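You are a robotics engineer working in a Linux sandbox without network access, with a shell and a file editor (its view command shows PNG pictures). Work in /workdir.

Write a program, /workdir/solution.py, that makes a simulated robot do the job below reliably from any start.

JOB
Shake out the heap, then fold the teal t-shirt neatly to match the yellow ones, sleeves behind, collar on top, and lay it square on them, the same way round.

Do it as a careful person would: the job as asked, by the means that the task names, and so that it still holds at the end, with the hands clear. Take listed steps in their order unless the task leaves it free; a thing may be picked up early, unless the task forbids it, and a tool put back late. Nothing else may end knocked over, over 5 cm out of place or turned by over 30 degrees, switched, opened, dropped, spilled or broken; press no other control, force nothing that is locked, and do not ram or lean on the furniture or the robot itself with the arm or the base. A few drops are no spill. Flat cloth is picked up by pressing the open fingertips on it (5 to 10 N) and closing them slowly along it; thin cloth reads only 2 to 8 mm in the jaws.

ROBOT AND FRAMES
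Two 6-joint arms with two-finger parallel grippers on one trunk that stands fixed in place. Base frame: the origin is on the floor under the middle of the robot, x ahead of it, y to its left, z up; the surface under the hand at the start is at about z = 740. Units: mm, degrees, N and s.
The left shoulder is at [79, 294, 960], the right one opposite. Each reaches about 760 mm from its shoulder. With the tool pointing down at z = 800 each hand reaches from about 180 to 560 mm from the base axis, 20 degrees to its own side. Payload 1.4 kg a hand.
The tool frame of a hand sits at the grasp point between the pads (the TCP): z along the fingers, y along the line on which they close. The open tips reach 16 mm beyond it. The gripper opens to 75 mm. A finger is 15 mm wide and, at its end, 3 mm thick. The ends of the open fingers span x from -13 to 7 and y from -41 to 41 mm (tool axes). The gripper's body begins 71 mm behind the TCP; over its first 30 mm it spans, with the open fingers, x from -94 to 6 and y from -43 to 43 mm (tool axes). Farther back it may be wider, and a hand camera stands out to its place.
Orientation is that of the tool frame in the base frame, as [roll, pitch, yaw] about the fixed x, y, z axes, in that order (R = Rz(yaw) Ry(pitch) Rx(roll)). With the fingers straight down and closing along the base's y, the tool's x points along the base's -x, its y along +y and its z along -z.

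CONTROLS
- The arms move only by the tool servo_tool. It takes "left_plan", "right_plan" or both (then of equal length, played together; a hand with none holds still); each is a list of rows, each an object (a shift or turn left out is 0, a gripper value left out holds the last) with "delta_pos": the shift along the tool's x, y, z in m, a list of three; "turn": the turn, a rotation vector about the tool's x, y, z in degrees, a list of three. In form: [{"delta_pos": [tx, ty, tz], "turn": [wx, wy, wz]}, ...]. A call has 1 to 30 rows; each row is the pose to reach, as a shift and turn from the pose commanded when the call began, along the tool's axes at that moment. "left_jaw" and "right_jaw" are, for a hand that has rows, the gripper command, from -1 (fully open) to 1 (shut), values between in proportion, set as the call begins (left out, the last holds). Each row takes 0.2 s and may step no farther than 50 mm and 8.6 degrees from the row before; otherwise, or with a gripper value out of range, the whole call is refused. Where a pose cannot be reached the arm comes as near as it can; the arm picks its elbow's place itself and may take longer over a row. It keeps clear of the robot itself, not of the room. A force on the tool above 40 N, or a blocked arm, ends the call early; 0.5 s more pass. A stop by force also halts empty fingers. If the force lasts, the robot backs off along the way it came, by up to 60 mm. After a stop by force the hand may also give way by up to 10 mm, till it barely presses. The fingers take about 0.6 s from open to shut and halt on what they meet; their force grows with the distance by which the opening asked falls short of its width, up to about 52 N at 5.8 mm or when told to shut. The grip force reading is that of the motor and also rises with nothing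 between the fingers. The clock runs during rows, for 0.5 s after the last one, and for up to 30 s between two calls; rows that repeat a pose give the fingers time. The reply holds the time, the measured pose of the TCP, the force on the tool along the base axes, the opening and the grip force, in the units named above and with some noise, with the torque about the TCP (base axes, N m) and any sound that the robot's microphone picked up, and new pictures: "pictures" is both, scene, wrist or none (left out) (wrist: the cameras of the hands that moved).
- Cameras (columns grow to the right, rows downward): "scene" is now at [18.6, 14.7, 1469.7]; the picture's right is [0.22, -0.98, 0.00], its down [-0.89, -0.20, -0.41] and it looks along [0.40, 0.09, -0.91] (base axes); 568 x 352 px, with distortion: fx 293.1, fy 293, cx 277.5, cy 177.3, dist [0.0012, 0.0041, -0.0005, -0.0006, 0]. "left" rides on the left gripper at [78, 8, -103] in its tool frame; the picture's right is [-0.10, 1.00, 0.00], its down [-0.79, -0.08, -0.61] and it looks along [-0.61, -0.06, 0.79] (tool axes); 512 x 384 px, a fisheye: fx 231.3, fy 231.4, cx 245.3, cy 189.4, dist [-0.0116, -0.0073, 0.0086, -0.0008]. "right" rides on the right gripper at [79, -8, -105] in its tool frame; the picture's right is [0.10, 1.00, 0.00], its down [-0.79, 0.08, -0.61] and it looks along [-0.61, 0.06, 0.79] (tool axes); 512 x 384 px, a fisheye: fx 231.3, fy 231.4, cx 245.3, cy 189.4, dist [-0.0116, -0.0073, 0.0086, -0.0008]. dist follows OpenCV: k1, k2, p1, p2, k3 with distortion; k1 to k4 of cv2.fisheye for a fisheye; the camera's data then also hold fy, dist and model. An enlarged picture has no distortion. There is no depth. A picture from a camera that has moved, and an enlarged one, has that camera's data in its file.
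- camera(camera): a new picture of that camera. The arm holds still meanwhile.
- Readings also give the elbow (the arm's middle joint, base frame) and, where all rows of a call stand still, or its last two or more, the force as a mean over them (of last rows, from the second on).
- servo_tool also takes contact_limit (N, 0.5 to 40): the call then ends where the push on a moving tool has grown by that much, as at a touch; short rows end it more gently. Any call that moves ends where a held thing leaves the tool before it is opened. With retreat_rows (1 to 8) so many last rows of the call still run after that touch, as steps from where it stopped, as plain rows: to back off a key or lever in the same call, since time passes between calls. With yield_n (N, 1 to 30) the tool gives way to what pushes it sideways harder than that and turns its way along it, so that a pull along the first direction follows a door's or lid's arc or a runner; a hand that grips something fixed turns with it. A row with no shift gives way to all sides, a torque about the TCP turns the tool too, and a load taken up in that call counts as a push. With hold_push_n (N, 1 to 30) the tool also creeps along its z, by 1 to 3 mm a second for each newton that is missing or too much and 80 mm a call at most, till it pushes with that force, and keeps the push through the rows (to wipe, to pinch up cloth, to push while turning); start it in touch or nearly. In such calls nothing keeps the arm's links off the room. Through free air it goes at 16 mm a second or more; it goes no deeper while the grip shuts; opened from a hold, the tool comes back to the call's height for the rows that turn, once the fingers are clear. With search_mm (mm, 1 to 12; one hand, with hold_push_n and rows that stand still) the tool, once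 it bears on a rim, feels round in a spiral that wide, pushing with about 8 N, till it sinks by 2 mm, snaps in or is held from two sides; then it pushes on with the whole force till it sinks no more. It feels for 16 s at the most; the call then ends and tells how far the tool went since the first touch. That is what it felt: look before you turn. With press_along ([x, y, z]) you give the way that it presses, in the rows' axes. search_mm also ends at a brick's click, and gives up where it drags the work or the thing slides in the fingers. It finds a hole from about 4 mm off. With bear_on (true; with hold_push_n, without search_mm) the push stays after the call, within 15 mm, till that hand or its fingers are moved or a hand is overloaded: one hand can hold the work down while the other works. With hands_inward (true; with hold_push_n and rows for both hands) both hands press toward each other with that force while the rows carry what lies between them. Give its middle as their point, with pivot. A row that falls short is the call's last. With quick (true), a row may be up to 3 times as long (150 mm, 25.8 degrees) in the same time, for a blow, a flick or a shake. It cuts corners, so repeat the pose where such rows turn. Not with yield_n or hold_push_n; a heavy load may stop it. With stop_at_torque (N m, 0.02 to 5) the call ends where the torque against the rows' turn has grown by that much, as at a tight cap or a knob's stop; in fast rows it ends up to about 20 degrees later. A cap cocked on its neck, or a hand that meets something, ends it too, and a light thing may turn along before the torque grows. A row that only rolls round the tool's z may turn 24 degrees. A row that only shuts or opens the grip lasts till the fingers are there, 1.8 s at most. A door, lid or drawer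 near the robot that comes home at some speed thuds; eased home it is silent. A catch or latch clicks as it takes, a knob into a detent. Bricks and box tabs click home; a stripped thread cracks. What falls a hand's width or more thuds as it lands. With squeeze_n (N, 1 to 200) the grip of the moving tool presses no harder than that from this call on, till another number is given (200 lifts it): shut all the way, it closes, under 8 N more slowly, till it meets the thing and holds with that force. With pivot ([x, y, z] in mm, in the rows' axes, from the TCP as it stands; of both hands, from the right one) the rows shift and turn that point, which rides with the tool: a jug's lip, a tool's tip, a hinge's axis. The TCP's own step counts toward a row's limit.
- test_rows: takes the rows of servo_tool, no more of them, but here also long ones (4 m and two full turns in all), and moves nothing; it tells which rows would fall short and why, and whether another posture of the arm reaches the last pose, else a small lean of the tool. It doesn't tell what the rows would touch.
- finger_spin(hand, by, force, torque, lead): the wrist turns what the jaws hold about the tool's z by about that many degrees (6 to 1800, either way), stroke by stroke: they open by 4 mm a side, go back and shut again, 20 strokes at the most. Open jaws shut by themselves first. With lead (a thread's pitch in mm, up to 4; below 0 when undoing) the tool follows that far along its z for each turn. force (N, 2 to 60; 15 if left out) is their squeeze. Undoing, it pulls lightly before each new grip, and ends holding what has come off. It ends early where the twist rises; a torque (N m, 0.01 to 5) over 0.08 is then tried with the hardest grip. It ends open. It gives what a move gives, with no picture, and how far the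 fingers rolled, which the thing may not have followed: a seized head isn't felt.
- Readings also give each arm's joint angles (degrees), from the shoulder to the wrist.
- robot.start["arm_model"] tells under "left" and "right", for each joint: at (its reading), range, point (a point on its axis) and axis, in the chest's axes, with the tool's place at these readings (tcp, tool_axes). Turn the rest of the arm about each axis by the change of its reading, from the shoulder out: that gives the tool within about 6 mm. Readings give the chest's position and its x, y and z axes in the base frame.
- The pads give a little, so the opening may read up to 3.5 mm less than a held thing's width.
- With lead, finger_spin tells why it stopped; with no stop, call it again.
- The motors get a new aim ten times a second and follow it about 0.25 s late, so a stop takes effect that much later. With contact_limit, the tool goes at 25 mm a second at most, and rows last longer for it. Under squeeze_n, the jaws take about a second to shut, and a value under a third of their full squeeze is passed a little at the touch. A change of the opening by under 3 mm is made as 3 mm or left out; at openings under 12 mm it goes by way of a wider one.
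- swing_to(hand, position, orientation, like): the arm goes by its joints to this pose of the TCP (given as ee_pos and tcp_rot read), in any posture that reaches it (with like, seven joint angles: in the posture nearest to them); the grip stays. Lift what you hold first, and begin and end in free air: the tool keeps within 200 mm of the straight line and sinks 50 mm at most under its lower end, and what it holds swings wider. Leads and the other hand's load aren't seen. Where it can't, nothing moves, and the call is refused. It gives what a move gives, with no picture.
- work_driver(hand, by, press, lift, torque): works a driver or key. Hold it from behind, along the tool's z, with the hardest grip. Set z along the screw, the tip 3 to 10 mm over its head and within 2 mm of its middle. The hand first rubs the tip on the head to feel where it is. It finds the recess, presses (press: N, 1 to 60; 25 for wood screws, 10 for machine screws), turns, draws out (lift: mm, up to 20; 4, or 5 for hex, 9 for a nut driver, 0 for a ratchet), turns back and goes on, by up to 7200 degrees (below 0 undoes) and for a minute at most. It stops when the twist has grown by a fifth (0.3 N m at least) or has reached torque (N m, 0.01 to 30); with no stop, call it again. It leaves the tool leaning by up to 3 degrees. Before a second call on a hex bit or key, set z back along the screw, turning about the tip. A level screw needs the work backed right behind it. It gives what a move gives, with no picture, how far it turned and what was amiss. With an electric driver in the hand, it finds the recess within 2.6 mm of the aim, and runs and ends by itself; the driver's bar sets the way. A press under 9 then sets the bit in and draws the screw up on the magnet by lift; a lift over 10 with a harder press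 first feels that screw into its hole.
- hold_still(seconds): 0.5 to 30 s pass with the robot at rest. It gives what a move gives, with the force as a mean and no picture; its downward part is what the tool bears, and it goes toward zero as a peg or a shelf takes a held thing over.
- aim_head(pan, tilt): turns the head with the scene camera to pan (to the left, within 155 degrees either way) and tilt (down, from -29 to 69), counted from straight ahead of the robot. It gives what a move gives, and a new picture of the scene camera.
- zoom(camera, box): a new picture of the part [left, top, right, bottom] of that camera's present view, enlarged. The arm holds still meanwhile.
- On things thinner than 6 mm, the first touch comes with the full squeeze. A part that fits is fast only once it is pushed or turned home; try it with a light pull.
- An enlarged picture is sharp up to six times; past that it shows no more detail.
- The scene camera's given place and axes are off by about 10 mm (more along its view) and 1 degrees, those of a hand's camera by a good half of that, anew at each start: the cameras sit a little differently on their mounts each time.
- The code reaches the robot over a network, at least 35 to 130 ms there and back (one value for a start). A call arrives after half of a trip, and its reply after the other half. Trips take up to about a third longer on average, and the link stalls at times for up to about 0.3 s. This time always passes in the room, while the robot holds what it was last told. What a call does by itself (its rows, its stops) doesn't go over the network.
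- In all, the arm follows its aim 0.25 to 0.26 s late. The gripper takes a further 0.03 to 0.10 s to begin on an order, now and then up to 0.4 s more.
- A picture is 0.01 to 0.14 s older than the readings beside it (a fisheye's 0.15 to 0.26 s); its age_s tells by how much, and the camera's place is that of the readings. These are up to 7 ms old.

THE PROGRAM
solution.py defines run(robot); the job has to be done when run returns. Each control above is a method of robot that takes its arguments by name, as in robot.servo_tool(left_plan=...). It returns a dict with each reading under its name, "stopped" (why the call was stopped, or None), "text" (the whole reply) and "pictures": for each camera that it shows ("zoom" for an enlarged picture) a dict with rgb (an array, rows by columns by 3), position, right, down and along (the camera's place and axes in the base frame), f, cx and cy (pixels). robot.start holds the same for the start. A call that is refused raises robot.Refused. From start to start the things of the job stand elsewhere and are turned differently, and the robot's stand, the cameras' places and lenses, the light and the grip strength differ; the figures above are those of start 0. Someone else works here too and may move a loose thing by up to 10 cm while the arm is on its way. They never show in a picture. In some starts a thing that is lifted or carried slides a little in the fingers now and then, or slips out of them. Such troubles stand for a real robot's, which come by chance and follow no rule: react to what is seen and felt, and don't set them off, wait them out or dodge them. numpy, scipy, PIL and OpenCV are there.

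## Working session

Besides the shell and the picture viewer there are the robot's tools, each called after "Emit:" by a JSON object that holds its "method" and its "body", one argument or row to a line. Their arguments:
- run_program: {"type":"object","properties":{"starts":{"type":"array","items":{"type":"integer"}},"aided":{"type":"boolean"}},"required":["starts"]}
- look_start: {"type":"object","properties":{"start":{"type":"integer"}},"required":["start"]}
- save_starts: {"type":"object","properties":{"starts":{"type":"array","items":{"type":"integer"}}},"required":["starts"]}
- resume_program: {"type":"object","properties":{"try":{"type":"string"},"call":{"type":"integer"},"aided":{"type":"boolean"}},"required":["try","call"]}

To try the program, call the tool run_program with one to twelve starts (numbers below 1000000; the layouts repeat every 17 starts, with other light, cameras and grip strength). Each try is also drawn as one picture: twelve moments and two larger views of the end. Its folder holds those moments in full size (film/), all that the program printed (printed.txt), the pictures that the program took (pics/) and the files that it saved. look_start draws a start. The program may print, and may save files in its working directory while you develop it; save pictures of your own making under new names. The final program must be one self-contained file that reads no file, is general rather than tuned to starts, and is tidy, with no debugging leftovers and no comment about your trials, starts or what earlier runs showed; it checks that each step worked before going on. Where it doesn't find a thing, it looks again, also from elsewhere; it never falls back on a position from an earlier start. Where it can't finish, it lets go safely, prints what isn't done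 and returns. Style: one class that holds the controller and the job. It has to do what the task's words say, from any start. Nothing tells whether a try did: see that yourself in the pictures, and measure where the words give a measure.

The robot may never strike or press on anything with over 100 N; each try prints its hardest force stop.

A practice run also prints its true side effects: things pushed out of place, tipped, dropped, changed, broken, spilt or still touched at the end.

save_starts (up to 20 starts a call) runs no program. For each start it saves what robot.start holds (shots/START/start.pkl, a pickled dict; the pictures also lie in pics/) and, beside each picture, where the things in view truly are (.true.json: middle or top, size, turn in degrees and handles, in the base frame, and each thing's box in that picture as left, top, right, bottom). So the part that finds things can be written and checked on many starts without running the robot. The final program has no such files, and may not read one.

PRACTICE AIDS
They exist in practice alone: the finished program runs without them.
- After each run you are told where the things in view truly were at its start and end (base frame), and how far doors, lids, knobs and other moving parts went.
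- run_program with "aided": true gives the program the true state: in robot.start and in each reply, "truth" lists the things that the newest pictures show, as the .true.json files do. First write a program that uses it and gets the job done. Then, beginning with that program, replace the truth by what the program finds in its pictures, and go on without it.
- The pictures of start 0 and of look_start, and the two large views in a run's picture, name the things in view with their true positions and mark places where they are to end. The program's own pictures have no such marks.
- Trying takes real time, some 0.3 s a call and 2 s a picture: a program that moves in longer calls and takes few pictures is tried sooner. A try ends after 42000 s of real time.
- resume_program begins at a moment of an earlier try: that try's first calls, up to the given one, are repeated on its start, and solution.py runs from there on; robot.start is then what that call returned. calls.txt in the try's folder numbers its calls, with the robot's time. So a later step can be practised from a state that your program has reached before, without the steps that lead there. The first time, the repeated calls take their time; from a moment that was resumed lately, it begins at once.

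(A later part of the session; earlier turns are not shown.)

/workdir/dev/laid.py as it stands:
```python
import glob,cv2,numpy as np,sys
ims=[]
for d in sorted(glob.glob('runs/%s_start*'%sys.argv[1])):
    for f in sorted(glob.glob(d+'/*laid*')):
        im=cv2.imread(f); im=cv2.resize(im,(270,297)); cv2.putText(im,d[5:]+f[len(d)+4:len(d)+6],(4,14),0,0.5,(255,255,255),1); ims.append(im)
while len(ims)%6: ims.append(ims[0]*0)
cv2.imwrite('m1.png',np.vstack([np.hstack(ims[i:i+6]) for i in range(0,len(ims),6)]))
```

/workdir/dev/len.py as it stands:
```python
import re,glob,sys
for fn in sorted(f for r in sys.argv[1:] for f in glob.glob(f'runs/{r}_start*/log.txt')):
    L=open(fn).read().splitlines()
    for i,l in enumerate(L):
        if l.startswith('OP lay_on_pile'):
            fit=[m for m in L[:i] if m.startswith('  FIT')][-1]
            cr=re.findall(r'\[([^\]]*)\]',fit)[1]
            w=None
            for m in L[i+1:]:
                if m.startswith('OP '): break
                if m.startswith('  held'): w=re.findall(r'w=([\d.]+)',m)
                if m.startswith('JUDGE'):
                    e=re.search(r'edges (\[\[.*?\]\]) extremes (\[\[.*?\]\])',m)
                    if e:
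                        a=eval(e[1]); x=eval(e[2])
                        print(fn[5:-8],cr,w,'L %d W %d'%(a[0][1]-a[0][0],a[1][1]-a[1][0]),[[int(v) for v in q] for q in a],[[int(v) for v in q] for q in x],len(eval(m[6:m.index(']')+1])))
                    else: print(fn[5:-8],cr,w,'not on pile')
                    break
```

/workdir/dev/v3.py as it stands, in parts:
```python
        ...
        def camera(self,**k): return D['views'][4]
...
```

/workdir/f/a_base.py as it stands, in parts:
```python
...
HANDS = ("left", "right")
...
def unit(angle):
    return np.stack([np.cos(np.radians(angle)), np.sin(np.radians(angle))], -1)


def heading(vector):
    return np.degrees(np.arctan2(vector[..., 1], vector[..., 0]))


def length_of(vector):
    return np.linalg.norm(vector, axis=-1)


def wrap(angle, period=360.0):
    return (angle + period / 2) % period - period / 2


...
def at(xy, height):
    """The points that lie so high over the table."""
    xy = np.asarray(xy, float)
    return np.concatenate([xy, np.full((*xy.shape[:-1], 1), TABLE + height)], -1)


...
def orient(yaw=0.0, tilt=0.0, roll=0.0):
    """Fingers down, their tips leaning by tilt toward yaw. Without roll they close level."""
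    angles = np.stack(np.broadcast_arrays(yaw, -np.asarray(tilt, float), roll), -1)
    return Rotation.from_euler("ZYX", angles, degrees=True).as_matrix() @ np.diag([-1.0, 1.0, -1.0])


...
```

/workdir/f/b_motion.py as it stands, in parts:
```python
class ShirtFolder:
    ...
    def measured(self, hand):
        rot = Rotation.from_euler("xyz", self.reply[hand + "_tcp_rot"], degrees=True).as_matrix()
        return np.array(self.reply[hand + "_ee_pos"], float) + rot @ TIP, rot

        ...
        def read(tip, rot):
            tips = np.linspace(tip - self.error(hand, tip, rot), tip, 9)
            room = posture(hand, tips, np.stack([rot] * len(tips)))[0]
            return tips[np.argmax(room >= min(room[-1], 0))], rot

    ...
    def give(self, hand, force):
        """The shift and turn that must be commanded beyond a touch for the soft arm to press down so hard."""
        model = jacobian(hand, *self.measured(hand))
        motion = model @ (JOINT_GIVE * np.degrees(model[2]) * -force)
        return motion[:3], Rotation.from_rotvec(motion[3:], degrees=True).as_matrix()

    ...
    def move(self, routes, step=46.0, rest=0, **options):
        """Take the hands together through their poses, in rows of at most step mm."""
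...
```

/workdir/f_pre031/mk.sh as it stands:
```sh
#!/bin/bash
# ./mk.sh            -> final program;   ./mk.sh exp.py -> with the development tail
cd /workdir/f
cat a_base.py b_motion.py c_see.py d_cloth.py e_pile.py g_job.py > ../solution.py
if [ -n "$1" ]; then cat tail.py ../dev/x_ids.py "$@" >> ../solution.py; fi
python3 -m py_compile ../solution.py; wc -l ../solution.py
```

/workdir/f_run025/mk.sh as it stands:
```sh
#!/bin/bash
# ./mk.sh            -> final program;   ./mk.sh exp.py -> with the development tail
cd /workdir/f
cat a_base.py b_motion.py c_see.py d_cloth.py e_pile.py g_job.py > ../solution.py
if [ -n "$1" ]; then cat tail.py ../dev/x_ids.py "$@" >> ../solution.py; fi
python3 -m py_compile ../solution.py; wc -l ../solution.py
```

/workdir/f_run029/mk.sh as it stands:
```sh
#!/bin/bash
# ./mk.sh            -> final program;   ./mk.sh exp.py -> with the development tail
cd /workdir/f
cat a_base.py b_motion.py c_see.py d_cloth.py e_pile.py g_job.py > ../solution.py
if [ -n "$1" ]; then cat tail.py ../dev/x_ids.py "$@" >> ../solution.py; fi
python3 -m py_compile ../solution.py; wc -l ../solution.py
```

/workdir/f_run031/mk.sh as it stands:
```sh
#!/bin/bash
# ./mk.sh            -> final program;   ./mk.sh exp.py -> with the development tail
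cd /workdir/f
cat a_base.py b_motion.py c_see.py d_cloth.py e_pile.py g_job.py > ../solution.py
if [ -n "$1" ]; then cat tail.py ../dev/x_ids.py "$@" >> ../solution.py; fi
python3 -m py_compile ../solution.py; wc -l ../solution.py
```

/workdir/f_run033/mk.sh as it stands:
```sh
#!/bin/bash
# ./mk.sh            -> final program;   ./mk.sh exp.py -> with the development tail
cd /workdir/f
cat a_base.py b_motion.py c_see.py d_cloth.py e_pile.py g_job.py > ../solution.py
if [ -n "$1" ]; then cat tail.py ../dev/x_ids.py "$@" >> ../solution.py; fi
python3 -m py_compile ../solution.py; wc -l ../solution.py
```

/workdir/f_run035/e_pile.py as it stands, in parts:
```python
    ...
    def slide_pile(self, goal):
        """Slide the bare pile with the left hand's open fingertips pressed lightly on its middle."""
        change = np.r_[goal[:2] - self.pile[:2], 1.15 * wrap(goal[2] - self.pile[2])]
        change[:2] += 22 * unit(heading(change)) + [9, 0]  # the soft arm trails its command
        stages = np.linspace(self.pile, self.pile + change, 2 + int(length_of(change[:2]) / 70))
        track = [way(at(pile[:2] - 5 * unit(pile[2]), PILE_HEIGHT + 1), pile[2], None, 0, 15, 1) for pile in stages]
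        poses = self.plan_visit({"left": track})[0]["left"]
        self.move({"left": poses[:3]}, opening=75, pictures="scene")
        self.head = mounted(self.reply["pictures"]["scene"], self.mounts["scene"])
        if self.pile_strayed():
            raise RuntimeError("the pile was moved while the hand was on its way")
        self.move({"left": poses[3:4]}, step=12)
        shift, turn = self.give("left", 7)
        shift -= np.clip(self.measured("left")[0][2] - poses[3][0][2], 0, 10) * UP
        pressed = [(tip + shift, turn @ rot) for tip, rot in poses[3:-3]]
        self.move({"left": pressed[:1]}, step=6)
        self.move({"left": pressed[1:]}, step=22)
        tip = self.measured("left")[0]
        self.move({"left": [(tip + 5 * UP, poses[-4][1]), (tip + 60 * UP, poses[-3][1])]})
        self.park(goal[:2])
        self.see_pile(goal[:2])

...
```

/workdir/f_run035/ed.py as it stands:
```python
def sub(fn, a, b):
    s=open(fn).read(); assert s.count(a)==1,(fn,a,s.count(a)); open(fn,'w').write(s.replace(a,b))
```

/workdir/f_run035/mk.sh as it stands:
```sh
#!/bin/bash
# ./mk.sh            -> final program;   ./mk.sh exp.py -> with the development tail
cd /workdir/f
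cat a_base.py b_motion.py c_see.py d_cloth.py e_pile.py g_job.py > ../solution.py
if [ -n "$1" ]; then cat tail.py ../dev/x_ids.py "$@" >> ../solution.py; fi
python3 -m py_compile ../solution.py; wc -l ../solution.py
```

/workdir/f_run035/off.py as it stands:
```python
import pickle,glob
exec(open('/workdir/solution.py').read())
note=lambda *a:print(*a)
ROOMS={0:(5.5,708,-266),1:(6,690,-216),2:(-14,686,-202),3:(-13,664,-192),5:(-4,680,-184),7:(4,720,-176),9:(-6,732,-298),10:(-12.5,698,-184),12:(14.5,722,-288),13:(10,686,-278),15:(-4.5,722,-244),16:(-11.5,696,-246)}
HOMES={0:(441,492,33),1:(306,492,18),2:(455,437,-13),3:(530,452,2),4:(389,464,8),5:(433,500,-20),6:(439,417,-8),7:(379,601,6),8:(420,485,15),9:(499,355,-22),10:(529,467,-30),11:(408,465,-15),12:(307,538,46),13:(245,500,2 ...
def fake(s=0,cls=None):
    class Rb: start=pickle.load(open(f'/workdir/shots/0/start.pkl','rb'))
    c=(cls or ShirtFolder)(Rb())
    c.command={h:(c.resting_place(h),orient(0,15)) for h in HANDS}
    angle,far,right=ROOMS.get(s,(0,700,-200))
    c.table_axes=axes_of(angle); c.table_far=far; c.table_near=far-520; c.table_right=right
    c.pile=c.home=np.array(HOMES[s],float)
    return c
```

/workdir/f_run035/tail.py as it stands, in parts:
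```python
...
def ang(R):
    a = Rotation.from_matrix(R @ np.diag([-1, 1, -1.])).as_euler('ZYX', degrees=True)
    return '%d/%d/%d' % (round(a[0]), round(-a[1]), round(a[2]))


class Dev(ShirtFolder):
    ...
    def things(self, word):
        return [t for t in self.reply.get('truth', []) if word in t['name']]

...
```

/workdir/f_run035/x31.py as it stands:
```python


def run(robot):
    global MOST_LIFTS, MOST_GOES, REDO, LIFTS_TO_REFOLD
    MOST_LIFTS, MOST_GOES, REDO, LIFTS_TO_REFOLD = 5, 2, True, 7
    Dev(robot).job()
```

```bash
cd /workdir/f; cat > x36.py <<'EOF'


def run(robot):
    robot.start['pictures'] = robot.camera(camera='scene')['pictures']
    c = Dev(robot)
    pile, goal = np.array([437.5, 410.8, -9.2]), np.array([445, 261.4, 7])
    change = np.r_[goal[:2] - pile[:2], 1.15 * wrap(goal[2] - pile[2])]
    change[:2] += 22 * unit(heading(change)) + [9, 0]
    stages = np.linspace(pile, pile + change, 2 + int(length_of(change[:2]) / 70))
    shift, turn = c.give('left', 7)
    poses = [(at(p[:2] - 5 * unit(p[2]), 43) + shift, turn @ orient(p[2] - 30)) for p in stages]
    c.command['left'] = poses[0]
    for k in range(4):
        for route in (poses[1:], poses[-2::-1]):
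            c.move({'left': route}, step=22, pictures='both')
            print(c.reply['time'], c.reply['left_ee_pos'], [(t['centre'], t['yaw'] + 90) for t in c.things('yellow')])
EOF
./mk.sh x36.py
```

```text
1717 ../solution.py
```

Emit:
{"method": "resume_program", "body": {
  "try": "035_start2318",
  "call": 37,
  "aided": true
}}

```text
start 2318: the program ran to its end; ended at 83 s after 9 calls; force stops 0; side effects: tee pile is still touched; picture: runs/040_start2318/film.png
truly, at the start (base frame, mm): teal t-shirt middle [467.0, -36.0, 742.0], its own corners (two of the hem, then the upper outer ends) [[263.0, 163.0, 742.0], [213.0, -166.0, 742.0], [542.0, -303.0, 743.0], [618.0, 196.0, 743.0]], the middle of its top edge [667.0, -67.0, 742.0], 100% lying open; folded yellow t-shirt middle [439.0, 417.0, 771.0], turned -98.0 degrees
truly, at the end (base frame, mm): teal t-shirt middle [442.0, -43.0, 747.0], its own corners (two of the hem, then the upper outer ends) [[379.0, 127.0, 742.0], [625.0, -58.0, 742.0], [590.0, -144.0, 741.0], [299.0, 59.0, 741.0]], the middle of its top edge [511.0, 51.0, 744.0], 54% lying open; folded yellow t-shirt middle [434.0, 398.0, 768.0], turned -89.0 degrees; folded yellow t-shirt middle [446.0, 409.0, 750.0], turned -91.0 degrees; washing basket middle [620.0, 753.0, 782.0], turned -101.0 degrees; tea towel middle [123.0, 665.0, 913.0], its own corners [[264.0, 520.0, 911.0], [263.0, 525.0, 913.0], [256.0, 526.0, 914.0], [252.0, 527.0, 916.0]], 27% lying open
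66.5 [436.6, 245.5, 790.4] [([441.0, 264.0, 769.0], 7.0), ([451.0, 273.0, 750.0], 4.0)]
68.9 [426.4, 400.3, 791.5] [([434.0, 402.0, 768.0], -3.0), ([447.0, 411.0, 750.0], -6.0)]
71.3 [435.5, 248.9, 790.4] [([441.0, 266.0, 769.0], 10.0), ([450.0, 273.0, 750.0], 8.0)]
73.7 [426.0, 399.5, 792.1] [([434.0, 399.0, 768.0], 0.0), ([446.0, 410.0, 750.0], -3.0)]
76.0 [435.1, 248.6, 790.4] [([441.0, 264.0, 769.0], 13.0), ([449.0, 269.0, 750.0], 10.0)]
78.5 [425.8, 399.6, 791.7] [([434.0, 398.0, 768.0], 1.0), ([446.0, 409.0, 750.0], -2.0)]
80.8 [436.4, 246.7, 791.0] [([442.0, 261.0, 769.0], 14.0), ([450.0, 266.0, 750.0], 11.0)]
83.2 [427.1, 400.8, 792.0] [([434.0, 398.0, 768.0], 1.0), ([446.0, 409.0, 750.0], -1.0)]
```

```bash
cd /workdir/f; cat > p21.py <<'EOF'
from ed import sub
sub('e_pile.py', '''        self.move({"left": pressed[1:]}, step=22)
        tip = self.measured("left")[0]
''', '''        self.move({"left": pressed[1:]}, step=22)
        self.pile, tip = goal.copy(), self.measured("left")[0]
''')
EOF
python3 p21.py; ./mk.sh x31.py; cat > o32.py <<'EOF'
exec(open('off.py').read())
c=fake(0)
class R:
    n=0
    def servo_tool(s,**k):
        s.n+=1
        print({a:(len(b),np.round(b[0]['delta_pos'],4),np.round(b[0]['turn'],1)) for a,b in k.items()})
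        return {'stopped':None,'text':'time\nright hand out of reach, approached as far as the arm can: row 2 (row 2: the arm is stretched; short by 19.0 mm and 3.0 degrees)' if s.n==1 else ''}
c.robot=R()
np.set_printoptions(precision=4)
c.move({h:[(c.command[h][0]+[0,0,120],orient(20,15))] for h in HANDS},step=31)
print({h:(p,ang(r)) for h,(p,r) in c.command.items()},c.adrift)
EOF
python3 o32.py
```

```text
1707 ../solution.py
{'left_plan': (5, array([-0.0062, -0.0005, -0.0232]), array([-1. ,  0. , -3.9])), 'right_plan': (5, array([-0.0062, -0.0005, -0.0232]), array([-1. ,  0. , -3.9]))}
{'left_plan': (3, array([-0.0062, -0.0005, -0.0232]), array([-1. , -0. , -3.9])), 'right_plan': (3, array([-0.0062, -0.0005, -0.0232]), array([-1. , -0. , -3.9]))}
{'left': (array([ 310.,  490., 1090.]), '20/15/0'), 'right': (array([ 310.    , -490.    , 1071.2656]), '17/15/0')} {'right', 'left'}
```

Emit:
{"method": "run_program", "body": {
  "starts": [2324,2235,2239,2388,2405,2392,2409,2393,2380,2386,2389,2382],
  "aided": true
}}

```text
start 2324: the program ran to its end; ended at 191 s after 108 calls; force stops 0; side effects: none; picture: runs/041_start2324/film.png
truly, at the start (base frame, mm): teal t-shirt middle [465.0, 142.0, 742.0], its own corners (two of the hem, then the upper outer ends) [[199.0, 245.0, 742.0], [282.0, -77.0, 742.0], [639.0, -74.0, 743.0], [513.0, 414.0, 743.0]], the middle of its top edge [661.0, 192.0, 742.0], 100% lying open; folded yellow t-shirt middle [307.0, 538.0, 771.0], turned -44.0 degrees; folded yellow t-shirt middle [311.0, 545.0, 750.0], turned -47.0 degrees
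truly, at the end (base frame, mm): teal t-shirt middle [307.0, 510.0, 793.0], its own corners (two of the hem, then the upper outer ends) [[326.0, 615.0, 783.0], [401.0, 534.0, 783.0], [306.0, 540.0, 784.0], [333.0, 518.0, 786.0]], the middle of its top edge [393.0, 587.0, 785.0], 30% lying open; folded yellow t-shirt middle [316.0, 528.0, 771.0], turned -43.0 degrees; folded yellow t-shirt middle [322.0, 532.0, 750.0], turned -43.0 degrees
Not done: the collar is not square in the middle

start 2235: the program ran to its end; ended at 188 s after 104 calls; force stops 0; side effects: none; picture: runs/041_start2235/film.png
truly, at the start (base frame, mm): teal t-shirt middle [469.0, 25.0, 742.0], its own corners (two of the hem, then the upper outer ends) [[226.0, 174.0, 742.0], [250.0, -158.0, 742.0], [601.0, -218.0, 742.0], [565.0, 285.0, 743.0]], the middle of its top edge [671.0, 40.0, 742.0], 100% lying open; folded yellow t-shirt middle [420.0, 485.0, 771.0], turned -75.0 degrees; folded yellow t-shirt middle [430.0, 497.0, 750.0], turned -78.0 degrees
truly, at the end (base frame, mm): teal t-shirt middle [404.0, 480.0, 793.0], its own corners (two of the hem, then the upper outer ends) [[515.0, 553.0, 785.0], [465.0, 481.0, 783.0], [375.0, 508.0, 783.0], [458.0, 468.0, 787.0]], the middle of its top edge [515.0, 495.0, 786.0], 29% lying open; folded yellow t-shirt middle [417.0, 477.0, 771.0], turned -76.0 degrees; folded yellow t-shirt middle [427.0, 486.0, 750.0], turned -76.0 degrees; tea towel middle [-36.0, 629.0, 913.0], its own corners [[137.0, 526.0, 911.0], [135.0, 530.0, 913.0], [129.0, 529.0, 914.0], [124.0, 529.0, 916.0]], 27% lying open; washing basket middle [421.0, 842.0, 782.0], turned -86.0 degrees
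truly, parts that move: blender speed dial turns from 0 (shut) to 120 (open) degrees: 0 at the start, 0 to 0 on the way, 0 at the end
The t-shirt lies folded on the pile.

start 2239: the program ran to its end; ended at 206 s after 119 calls; force stops 0; side effects: none; picture: runs/041_start2239/film.png
truly, at the start (base frame, mm): teal t-shirt middle [465.0, 142.0, 742.0], its own corners (two of the hem, then the upper outer ends) [[199.0, 245.0, 742.0], [282.0, -77.0, 742.0], [639.0, -74.0, 743.0], [513.0, 414.0, 743.0]], the middle of its top edge [661.0, 192.0, 742.0], 100% lying open; folded yellow t-shirt middle [307.0, 538.0, 771.0], turned -44.0 degrees; folded yellow t-shirt middle [311.0, 545.0, 750.0], turned -47.0 degrees
truly, at the end (base frame, mm): teal t-shirt middle [315.0, 537.0, 793.0], its own corners (two of the hem, then the upper outer ends) [[320.0, 676.0, 777.0], [349.0, 579.0, 783.0], [286.0, 566.0, 783.0], [344.0, 565.0, 796.0]], the middle of its top edge [400.0, 615.0, 786.0], 30% lying open; folded yellow t-shirt middle [326.0, 541.0, 771.0], turned -43.0 degrees; folded yellow t-shirt middle [332.0, 546.0, 750.0], turned -43.0 degrees
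The t-shirt lies folded on the pile.

start 2388: the program ran to its end; ended at 190 s after 104 calls; force stops 0; side effects: none; picture: runs/041_start2388/film.png
truly, at the start (base frame, mm): teal t-shirt middle [469.0, 25.0, 742.0], its own corners (two of the hem, then the upper outer ends) [[226.0, 174.0, 742.0], [250.0, -158.0, 742.0], [601.0, -218.0, 742.0], [565.0, 285.0, 743.0]], the middle of its top edge [671.0, 40.0, 742.0], 100% lying open; folded yellow t-shirt middle [420.0, 485.0, 771.0], turned -75.0 degrees; folded yellow t-shirt middle [430.0, 497.0, 750.0], turned -78.0 degrees
truly, at the end (base frame, mm): teal t-shirt middle [403.0, 474.0, 793.0], its own corners (two of the hem, then the upper outer ends) [[498.0, 550.0, 783.0], [443.0, 487.0, 785.0], [392.0, 521.0, 783.0], [452.0, 459.0, 792.0]], the middle of its top edge [520.0, 500.0, 783.0], 30% lying open; folded yellow t-shirt middle [411.0, 476.0, 771.0], turned -75.0 degrees; folded yellow t-shirt middle [421.0, 485.0, 750.0], turned -75.0 degrees; tea towel middle [-36.0, 629.0, 913.0], its own corners [[137.0, 526.0, 911.0], [135.0, 530.0, 913.0], [129.0, 529.0, 914.0], [124.0, 529.0, 916.0]], 27% lying open; washing basket middle [421.0, 842.0, 782.0], turned -86.0 degrees
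truly, parts that move: blender speed dial turns from 0 (shut) to 120 (open) degrees: 0 at the start, 0 to 0 on the way, 0 at the end
The t-shirt lies folded on the pile.

start 2405: the program ran to its end; ended at 203 s after 113 calls; force stops 0; side effects: none; picture: runs/041_start2405/film.png
truly, at the start (base frame, mm): teal t-shirt middle [469.0, 25.0, 742.0], its own corners (two of the hem, then the upper outer ends) [[226.0, 174.0, 742.0], [250.0, -158.0, 742.0], [601.0, -218.0, 742.0], [565.0, 285.0, 743.0]], the middle of its top edge [671.0, 40.0, 742.0], 100% lying open; folded yellow t-shirt middle [420.0, 485.0, 771.0], turned -75.0 degrees; folded yellow t-shirt middle [430.0, 497.0, 750.0], turned -78.0 degrees
truly, at the end (base frame, mm): teal t-shirt middle [397.0, 470.0, 793.0], its own corners (two of the hem, then the upper outer ends) [[510.0, 552.0, 783.0], [460.0, 476.0, 783.0], [377.0, 507.0, 782.0], [425.0, 451.0, 791.0]], the middle of its top edge [507.0, 492.0, 786.0], 28% lying open; folded yellow t-shirt middle [412.0, 473.0, 771.0], turned -75.0 degrees; folded yellow t-shirt middle [422.0, 482.0, 750.0], turned -75.0 degrees; tea towel middle [-36.0, 629.0, 913.0], its own corners [[137.0, 526.0, 911.0], [135.0, 530.0, 913.0], [129.0, 529.0, 914.0], [124.0, 529.0, 916.0]], 27% lying open; washing basket middle [421.0, 842.0, 782.0], turned -86.0 degrees
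truly, parts that move: blender speed dial turns from 0 (shut) to 120 (open) degrees: 0 at the start, 0 to 0 on the way, 0 at the end
Not done: the t-shirt is off the pile's edges

start 2392: the program ran to its end; ended at 198 s after 108 calls; force stops 0; side effects: none; picture: runs/041_start2392/film.png
truly, at the start (base frame, mm): teal t-shirt middle [465.0, 142.0, 742.0], its own corners (two of the hem, then the upper outer ends) [[199.0, 245.0, 742.0], [282.0, -77.0, 742.0], [639.0, -74.0, 743.0], [513.0, 414.0, 743.0]], the middle of its top edge [661.0, 192.0, 742.0], 100% lying open; folded yellow t-shirt middle [307.0, 538.0, 771.0], turned -44.0 degrees; folded yellow t-shirt middle [311.0, 545.0, 750.0], turned -47.0 degrees
truly, at the end (base frame, mm): teal t-shirt middle [315.0, 533.0, 795.0], its own corners (two of the hem, then the upper outer ends) [[350.0, 650.0, 783.0], [397.0, 550.0, 786.0], [323.0, 580.0, 783.0], [331.0, 541.0, 786.0]], the middle of its top edge [396.0, 614.0, 786.0], 29% lying open; folded yellow t-shirt middle [319.0, 535.0, 771.0], turned -43.0 degrees; folded yellow t-shirt middle [327.0, 541.0, 750.0], turned -43.0 degrees
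The t-shirt lies folded on the pile.

start 2409: the program ran to its end; ended at 205 s after 108 calls; force stops 0; side effects: none; picture: runs/041_start2409/film.png
truly, at the start (base frame, mm): teal t-shirt middle [465.0, 142.0, 742.0], its own corners (two of the hem, then the upper outer ends) [[199.0, 245.0, 742.0], [282.0, -77.0, 742.0], [639.0, -74.0, 743.0], [513.0, 414.0, 743.0]], the middle of its top edge [661.0, 192.0, 742.0], 100% lying open; folded yellow t-shirt middle [307.0, 538.0, 771.0], turned -44.0 degrees; folded yellow t-shirt middle [311.0, 545.0, 750.0], turned -47.0 degrees
truly, at the end (base frame, mm): teal t-shirt middle [311.0, 521.0, 793.0], its own corners (two of the hem, then the upper outer ends) [[369.0, 599.0, 783.0], [400.0, 562.0, 783.0], [296.0, 550.0, 783.0], [348.0, 505.0, 792.0]], the middle of its top edge [390.0, 603.0, 790.0], 29% lying open; folded yellow t-shirt middle [314.0, 532.0, 771.0], turned -44.0 degrees; folded yellow t-shirt middle [321.0, 537.0, 750.0], turned -43.0 degrees
The t-shirt lies folded on the pile.

start 2393: the program ran to its end; ended at 222 s after 119 calls; force stops 0; side effects: none; picture: runs/041_start2393/film.png
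truly, at the start (base frame, mm): teal t-shirt middle [432.0, 109.0, 742.0], its own corners (two of the hem, then the upper outer ends) [[181.0, 243.0, 742.0], [224.0, -87.0, 742.0], [579.0, -127.0, 743.0], [513.0, 374.0, 743.0]], the middle of its top edge [633.0, 135.0, 742.0], 100% lying open; folded yellow t-shirt middle [245.0, 500.0, 771.0], turned -70.0 degrees; folded yellow t-shirt middle [253.0, 514.0, 750.0], turned -73.0 degrees
truly, at the end (base frame, mm): teal t-shirt middle [269.0, 501.0, 793.0], its own corners (two of the hem, then the upper outer ends) [[359.0, 604.0, 774.0], [339.0, 535.0, 783.0], [235.0, 533.0, 782.0], [303.0, 495.0, 791.0]], the middle of its top edge [378.0, 533.0, 789.0], 28% lying open; folded yellow t-shirt middle [275.0, 502.0, 771.0], turned -68.0 degrees; folded yellow t-shirt middle [286.0, 510.0, 750.0], turned -70.0 degrees
The t-shirt lies folded on the pile.

start 2380: the program ran to its end; ended at 196 s after 108 calls; force stops 0; side effects: none; picture: runs/041_start2380/film.png
truly, at the start (base frame, mm): teal t-shirt middle [461.0, 77.0, 742.0], its own corners (two of the hem, then the upper outer ends) [[220.0, 230.0, 742.0], [239.0, -102.0, 742.0], [589.0, -169.0, 743.0], [561.0, 335.0, 743.0]], the middle of its top edge [663.0, 88.0, 742.0], 100% lying open; folded yellow t-shirt middle [441.0, 492.0, 771.0], turned -57.0 degrees; folded yellow t-shirt middle [448.0, 497.0, 750.0], turned -60.0 degrees
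truly, at the end (base frame, mm): teal t-shirt middle [436.0, 479.0, 793.0], its own corners (two of the hem, then the upper outer ends) [[500.0, 553.0, 783.0], [507.0, 505.0, 783.0], [419.0, 510.0, 782.0], [465.0, 461.0, 787.0]], the middle of its top edge [537.0, 542.0, 783.0], 30% lying open; folded yellow t-shirt middle [444.0, 483.0, 771.0], turned -57.0 degrees; folded yellow t-shirt middle [454.0, 477.0, 750.0], turned -61.0 degrees; tea towel middle [-61.0, 650.0, 913.0], its own corners [[116.0, 552.0, 911.0], [113.0, 556.0, 913.0], [107.0, 555.0, 914.0], [102.0, 554.0, 916.0]], 27% lying open
truly, parts that move: blender speed dial turns from 0 (shut) to 120 (open) degrees: 0 at the start, 0 to 0 on the way, 0 at the end
The t-shirt lies folded on the pile.

start 2386: the program ran to its end; ended at 166 s after 91 calls; force stops 0; side effects: none; picture: runs/041_start2386/film.png
truly, at the start (base frame, mm): teal t-shirt middle [467.0, -36.0, 742.0], its own corners (two of the hem, then the upper outer ends) [[263.0, 163.0, 742.0], [213.0, -166.0, 742.0], [542.0, -303.0, 743.0], [618.0, 196.0, 743.0]], the middle of its top edge [667.0, -67.0, 742.0], 100% lying open; folded yellow t-shirt middle [439.0, 417.0, 771.0], turned -98.0 degrees; folded yellow t-shirt middle [451.0, 420.0, 750.0], turned -101.0 degrees
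truly, at the end (base frame, mm): teal t-shirt middle [426.0, 402.0, 793.0], its own corners (two of the hem, then the upper outer ends) [[527.0, 416.0, 783.0], [509.0, 347.0, 783.0], [465.0, 414.0, 782.0], [427.0, 372.0, 787.0]], the middle of its top edge [541.0, 398.0, 784.0], 31% lying open; tea towel middle [123.0, 665.0, 913.0], its own corners [[264.0, 520.0, 911.0], [263.0, 525.0, 913.0], [256.0, 526.0, 914.0], [252.0, 527.0, 916.0]], 27% lying open; folded yellow t-shirt middle [438.0, 403.0, 771.0], turned -95.0 degrees; folded yellow t-shirt middle [451.0, 408.0, 750.0], turned -96.0 degrees; blender speed dial middle [225.0, 868.0, 995.0], turned to 0.0 degrees (shut 0.0, open 120.0)
truly, parts that move: blender speed dial turns from 0 (shut) to 120 (open) degrees: 0 at the start, 0 to 0 on the way, 0 at the end
The t-shirt lies folded on the pile.

start 2389: the program ran to its end; ended at 188 s after 97 calls; force stops 0; side effects: none; picture: runs/041_start2389/film.png
truly, at the start (base frame, mm): teal t-shirt middle [451.0, -39.0, 742.0], its own corners (two of the hem, then the upper outer ends) [[243.0, 156.0, 742.0], [200.0, -174.0, 742.0], [532.0, -304.0, 743.0], [598.0, 196.0, 743.0]], the middle of its top edge [652.0, -65.0, 742.0], 100% lying open; folded yellow t-shirt middle [499.0, 355.0, 771.0], turned -112.0 degrees; folded yellow t-shirt middle [508.0, 354.0, 750.0], turned -115.0 degrees
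truly, at the end (base frame, mm): teal t-shirt middle [487.0, 342.0, 792.0], its own corners (two of the hem, then the upper outer ends) [[582.0, 328.0, 783.0], [557.0, 279.0, 783.0], [533.0, 354.0, 783.0], [475.0, 309.0, 789.0]], the middle of its top edge [593.0, 305.0, 783.0], 30% lying open; tea towel middle [89.0, 612.0, 913.0], its own corners [[242.0, 480.0, 911.0], [240.0, 485.0, 913.0], [234.0, 484.0, 914.0], [229.0, 485.0, 916.0]], 27% lying open; folded yellow t-shirt middle [496.0, 343.0, 771.0], turned -110.0 degrees; folded yellow t-shirt middle [501.0, 338.0, 750.0], turned -109.0 degrees; blender speed dial middle [173.0, 823.0, 995.0], turned to 0.0 degrees (shut 0.0, open 120.0); washing basket middle [576.0, 742.0, 782.0], turned -96.0 degrees; blender middle [183.0, 915.0, 985.0], turned -6.0 degrees
truly, parts that move: blender speed dial turns from 0 (shut) to 120 (open) degrees: 0 at the start, 0 to 0 on the way, 0 at the end
The t-shirt lies folded on the pile.

start 2382: the program ran to its end; ended at 166 s after 89 calls; force stops 0; side effects: none; picture: runs/041_start2382/film.png
truly, at the start (base frame, mm): teal t-shirt middle [449.0, -44.0, 742.0], its own corners (two of the hem, then the upper outer ends) [[263.0, 172.0, 742.0], [184.0, -151.0, 742.0], [500.0, -317.0, 743.0], [620.0, 173.0, 743.0]], the middle of its top edge [646.0, -93.0, 742.0], 100% lying open; folded yellow t-shirt middle [455.0, 437.0, 771.0], turned -103.0 degrees; folded yellow t-shirt middle [466.0, 438.0, 750.0], turned -106.0 degrees
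truly, at the end (base frame, mm): teal t-shirt middle [441.0, 432.0, 793.0], its own corners (two of the hem, then the upper outer ends) [[540.0, 424.0, 783.0], [503.0, 392.0, 783.0], [447.0, 467.0, 783.0], [449.0, 399.0, 787.0]], the middle of its top edge [556.0, 407.0, 784.0], 31% lying open; tea towel middle [154.0, 703.0, 913.0], its own corners [[286.0, 550.0, 911.0], [286.0, 555.0, 913.0], [279.0, 555.0, 914.0], [274.0, 557.0, 916.0]], 27% lying open; folded yellow t-shirt middle [452.0, 428.0, 771.0], turned -102.0 degrees; folded yellow t-shirt middle [463.0, 428.0, 750.0], turned -102.0 degrees; blender speed dial middle [268.0, 899.0, 995.0], turned to 0.0 degrees (shut 0.0, open 120.0)
truly, parts that move: blender speed dial turns from 0 (shut) to 120 (open) degrees: 0 at the start, 0 to 0 on the way, 0 at the end
The t-shirt lies folded on the pile.
```

```bash
cd /workdir; python3 dev/laid.py 041; python3 dev/len.py 041; python3 dev/hem2.py 041; grep -H "SHORT\|NOT HELD" runs/041_*/log.txt | cut -c1-220; grep -H LAID runs/041_*/log.txt | cut -c6-200
```

```text
041_start2235 222.6 217.9 ['4.5', '6.9'] L 226 W 197 [[-118, 108], [-94, 103]] [[-138, 123], [-95, 104]] 0
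041_start2239 212.6 229.  ['4.6', '6.2'] L 219 W 203 [[-114, 105], [-95, 108]] [[-136, 121], [-97, 110]] 0
041_start2324 214.5 218.6 ['5.8', '6.1'] L 219 W 203 [[-122, 97], [-110, 93]] [[-135, 113], [-116, 96]] 1
041_start2380 220.5 218.6 ['3.7', '6.0'] L 216 W 197 [[-106, 110], [-100, 97]] [[-109, 124], [-102, 99]] 0
041_start2382 218.  218.9 ['7.8', '5.5'] L 216 W 204 [[-114, 102], [-100, 104]] [[-126, 111], [-108, 106]] 0
041_start2386 215.1 219.2 ['6.1', '6.5'] L 213 W 211 [[-112, 101], [-110, 101]] [[-118, 113], [-113, 104]] 0
041_start2388 216.4 214.2 ['4.3', '6.1'] L 221 W 198 [[-112, 109], [-98, 100]] [[-129, 122], [-101, 102]] 0
041_start2389 217.5 220.5 ['6.1', '6.1'] L 212 W 203 [[-109, 103], [-108, 95]] [[-112, 110], [-110, 102]] 0
041_start2392 212.2 220.6 ['5.0', '6.3'] L 220 W 198 [[-107, 113], [-103, 95]] [[-111, 131], [-109, 96]] 0
041_start2393 218.8 228.4 ['6.4', '6.4'] L 223 W 194 [[-108, 115], [-97, 97]] [[-120, 129], [-100, 99]] 0
041_start2405 218.1 224.2 ['4.7', '6.2'] L 220 W 193 [[-120, 100], [-97, 96]] [[-140, 115], [-99, 100]] 1
041_start2409 224.  218.5 ['5.0', '5.3'] L 216 W 193 [[-109, 107], [-102, 91]] [[-114, 120], [-103, 94]] 0
-45 -29 041_start2324 lay 12 op 1 see 3 [450. 137.  14.] v [ 172. -129.] cr [215. 219.] top 31.0 ['3.2', '3.2'] ['2.9', '1.7']
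-42 -13 041_start2380 lay 0 op 1 see 3 [442.  76.   3.] v [ 180. -141.] cr [221. 218.] top 33.0 ['3.8', '2.9'] ['3.8', '2.8']
-41 -10 041_start2239 lay 12 op 1 see 3 [449. 137.  14.] v [ 160. -171.] cr [213. 229.] top 34.0 ['3.4', '3.2'] ['3.0', '3.1']
-40 -15 041_start2409 lay 12 op 1 see 3 [447. 137.  14.] v [ 181. -139.] cr [224. 219.] top 25.0 ['2.6', '2.6'] ['2.6', '2.3']
-30 -18 041_start2392 lay 12 op 1 see 3 [447. 137.  14.] v [ 163. -143.] cr [212. 221.] top 42.0 ['3.6', '2.3'] ['3.3', '2.3']
-26 -20 041_start2235 lay 8 op 1 see 3 [451.  23.   4.] v [ 181. -147.] cr [222. 218.] top 32.0 ['3.3', '3.3'] ['3.0', '2.7']
-25 -49 041_start2388 lay 8 op 1 see 3 [453.  23.   4.] v [ 168. -154.] cr [216. 215.] top 29.0 ['3.9', '2.6'] ['3.6', '2.3']
-25 -28 041_start2382 lay 2 op 1 see 3 [432. -41. -14.] v [ 171. -147.] cr [218. 219.] top 23.0 ['2.6', '3.8'] ['2.6', '3.8']
-22 -21 041_start2389 lay 9 op 1 see 3 [435. -37.  -7.] v [ 148. -159.] cr [218. 221.] top 33.0 ['3.2', '2.9'] ['2.9', '2.9']
-17 -45 041_start2393 lay 13 op 1 see 3 [417. 106.   8.] v [ 141. -164.] cr [219. 229.] top 40.0 ['3.7', '3.7'] ['3.3', '3.3']
-15 -21 041_start2386 lay 6 op 1 see 3 [449. -34.  -9.] v [ 153. -163.] cr [215. 219.] top 33.0 ['3.1', '4.1'] ['3.1', '3.6']
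-14 -22 041_start2405 lay 8 op 1 see 3 [451.  23.   4.] v [ 164. -165.] cr [218. 224.] top 32.0 ['3.5', '3.5'] ['3.1', '3.5']
runs/041_start2239/log.txt:  NOT HELD right 0.0 1.85
runs/041_start2405/log.txt:  NOT HELD right 1.6 1.85
041_start2235/log.txt:LAID centre [-11   6  11] top 40.0 neck [100  -7   4] corners [114  50] [48 -8] [-33  40] [ 38 -18] open 0.29
041_start2239/log.txt:LAID centre [-11   4  11] top 41.0 neck [104  -4   4] corners [93 95] [43  8] [-9 45] [29  1] open 0.3
041_start2324/log.txt:LAID centre [-18  -5  11] top 43.0 neck [ 96 -16   2] corners [72 51] [ 63 -59] [ 2 16] [  5 -19] open 0.3
041_start2380/log.txt:LAID centre [-8 -1 11] top 39.0 neck [110  -4   1] corners [85 26] [ 65 -19] [-6 34] [  6 -33] open 0.3
041_start2382/log.txt:LAID centre [-11   1  11] top 38.0 neck [106  -2   2] corners [88 12] [ 58 -26] [-12  35] [  3 -31] open 0.3
041_start2386/log.txt:LAID centre [-12  -3  10] top 31.0 neck [102   3   1] corners [88 19] [ 75 -51] [26 13] [ -9 -32] open 0.31
041_start2388/log.txt:LAID centre [-8 -1 11] top 34.0 neck [110  -6   1] corners [103  47] [34  1] [-7 47] [ 35 -29] open 0.3
041_start2389/log.txt:LAID centre [-8 -6 10] top 30.0 neck [104  -2   1] corners [86 15] [ 79 -40] [30 22] [ -7 -41] open 0.3
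041_start2392/log.txt:LAID centre [-4  0 13] top 45.0 neck [110  -2   4] corners [106  55] [ 65 -47] [36 27] [13 -6] open 0.29
041_start2393/log.txt:LAID centre [-6 -2 11] top 40.0 neck [108 -11   7] corners [115  61] [72  4] [-25  40] [ 24 -19] open 0.29
041_start2405/log.txt:LAID centre [-16   1  11] top 44.0 neck [96 -6  4] corners [115  50] [ 47 -11] [-26  41] [  7 -25] open 0.28
041_start2409/log.txt:LAID centre [-10  -7  11] top 39.0 neck [104  -6   8] corners [86  4] [ 81 -42] [ 0 25] [  4 -44] open 0.29
```

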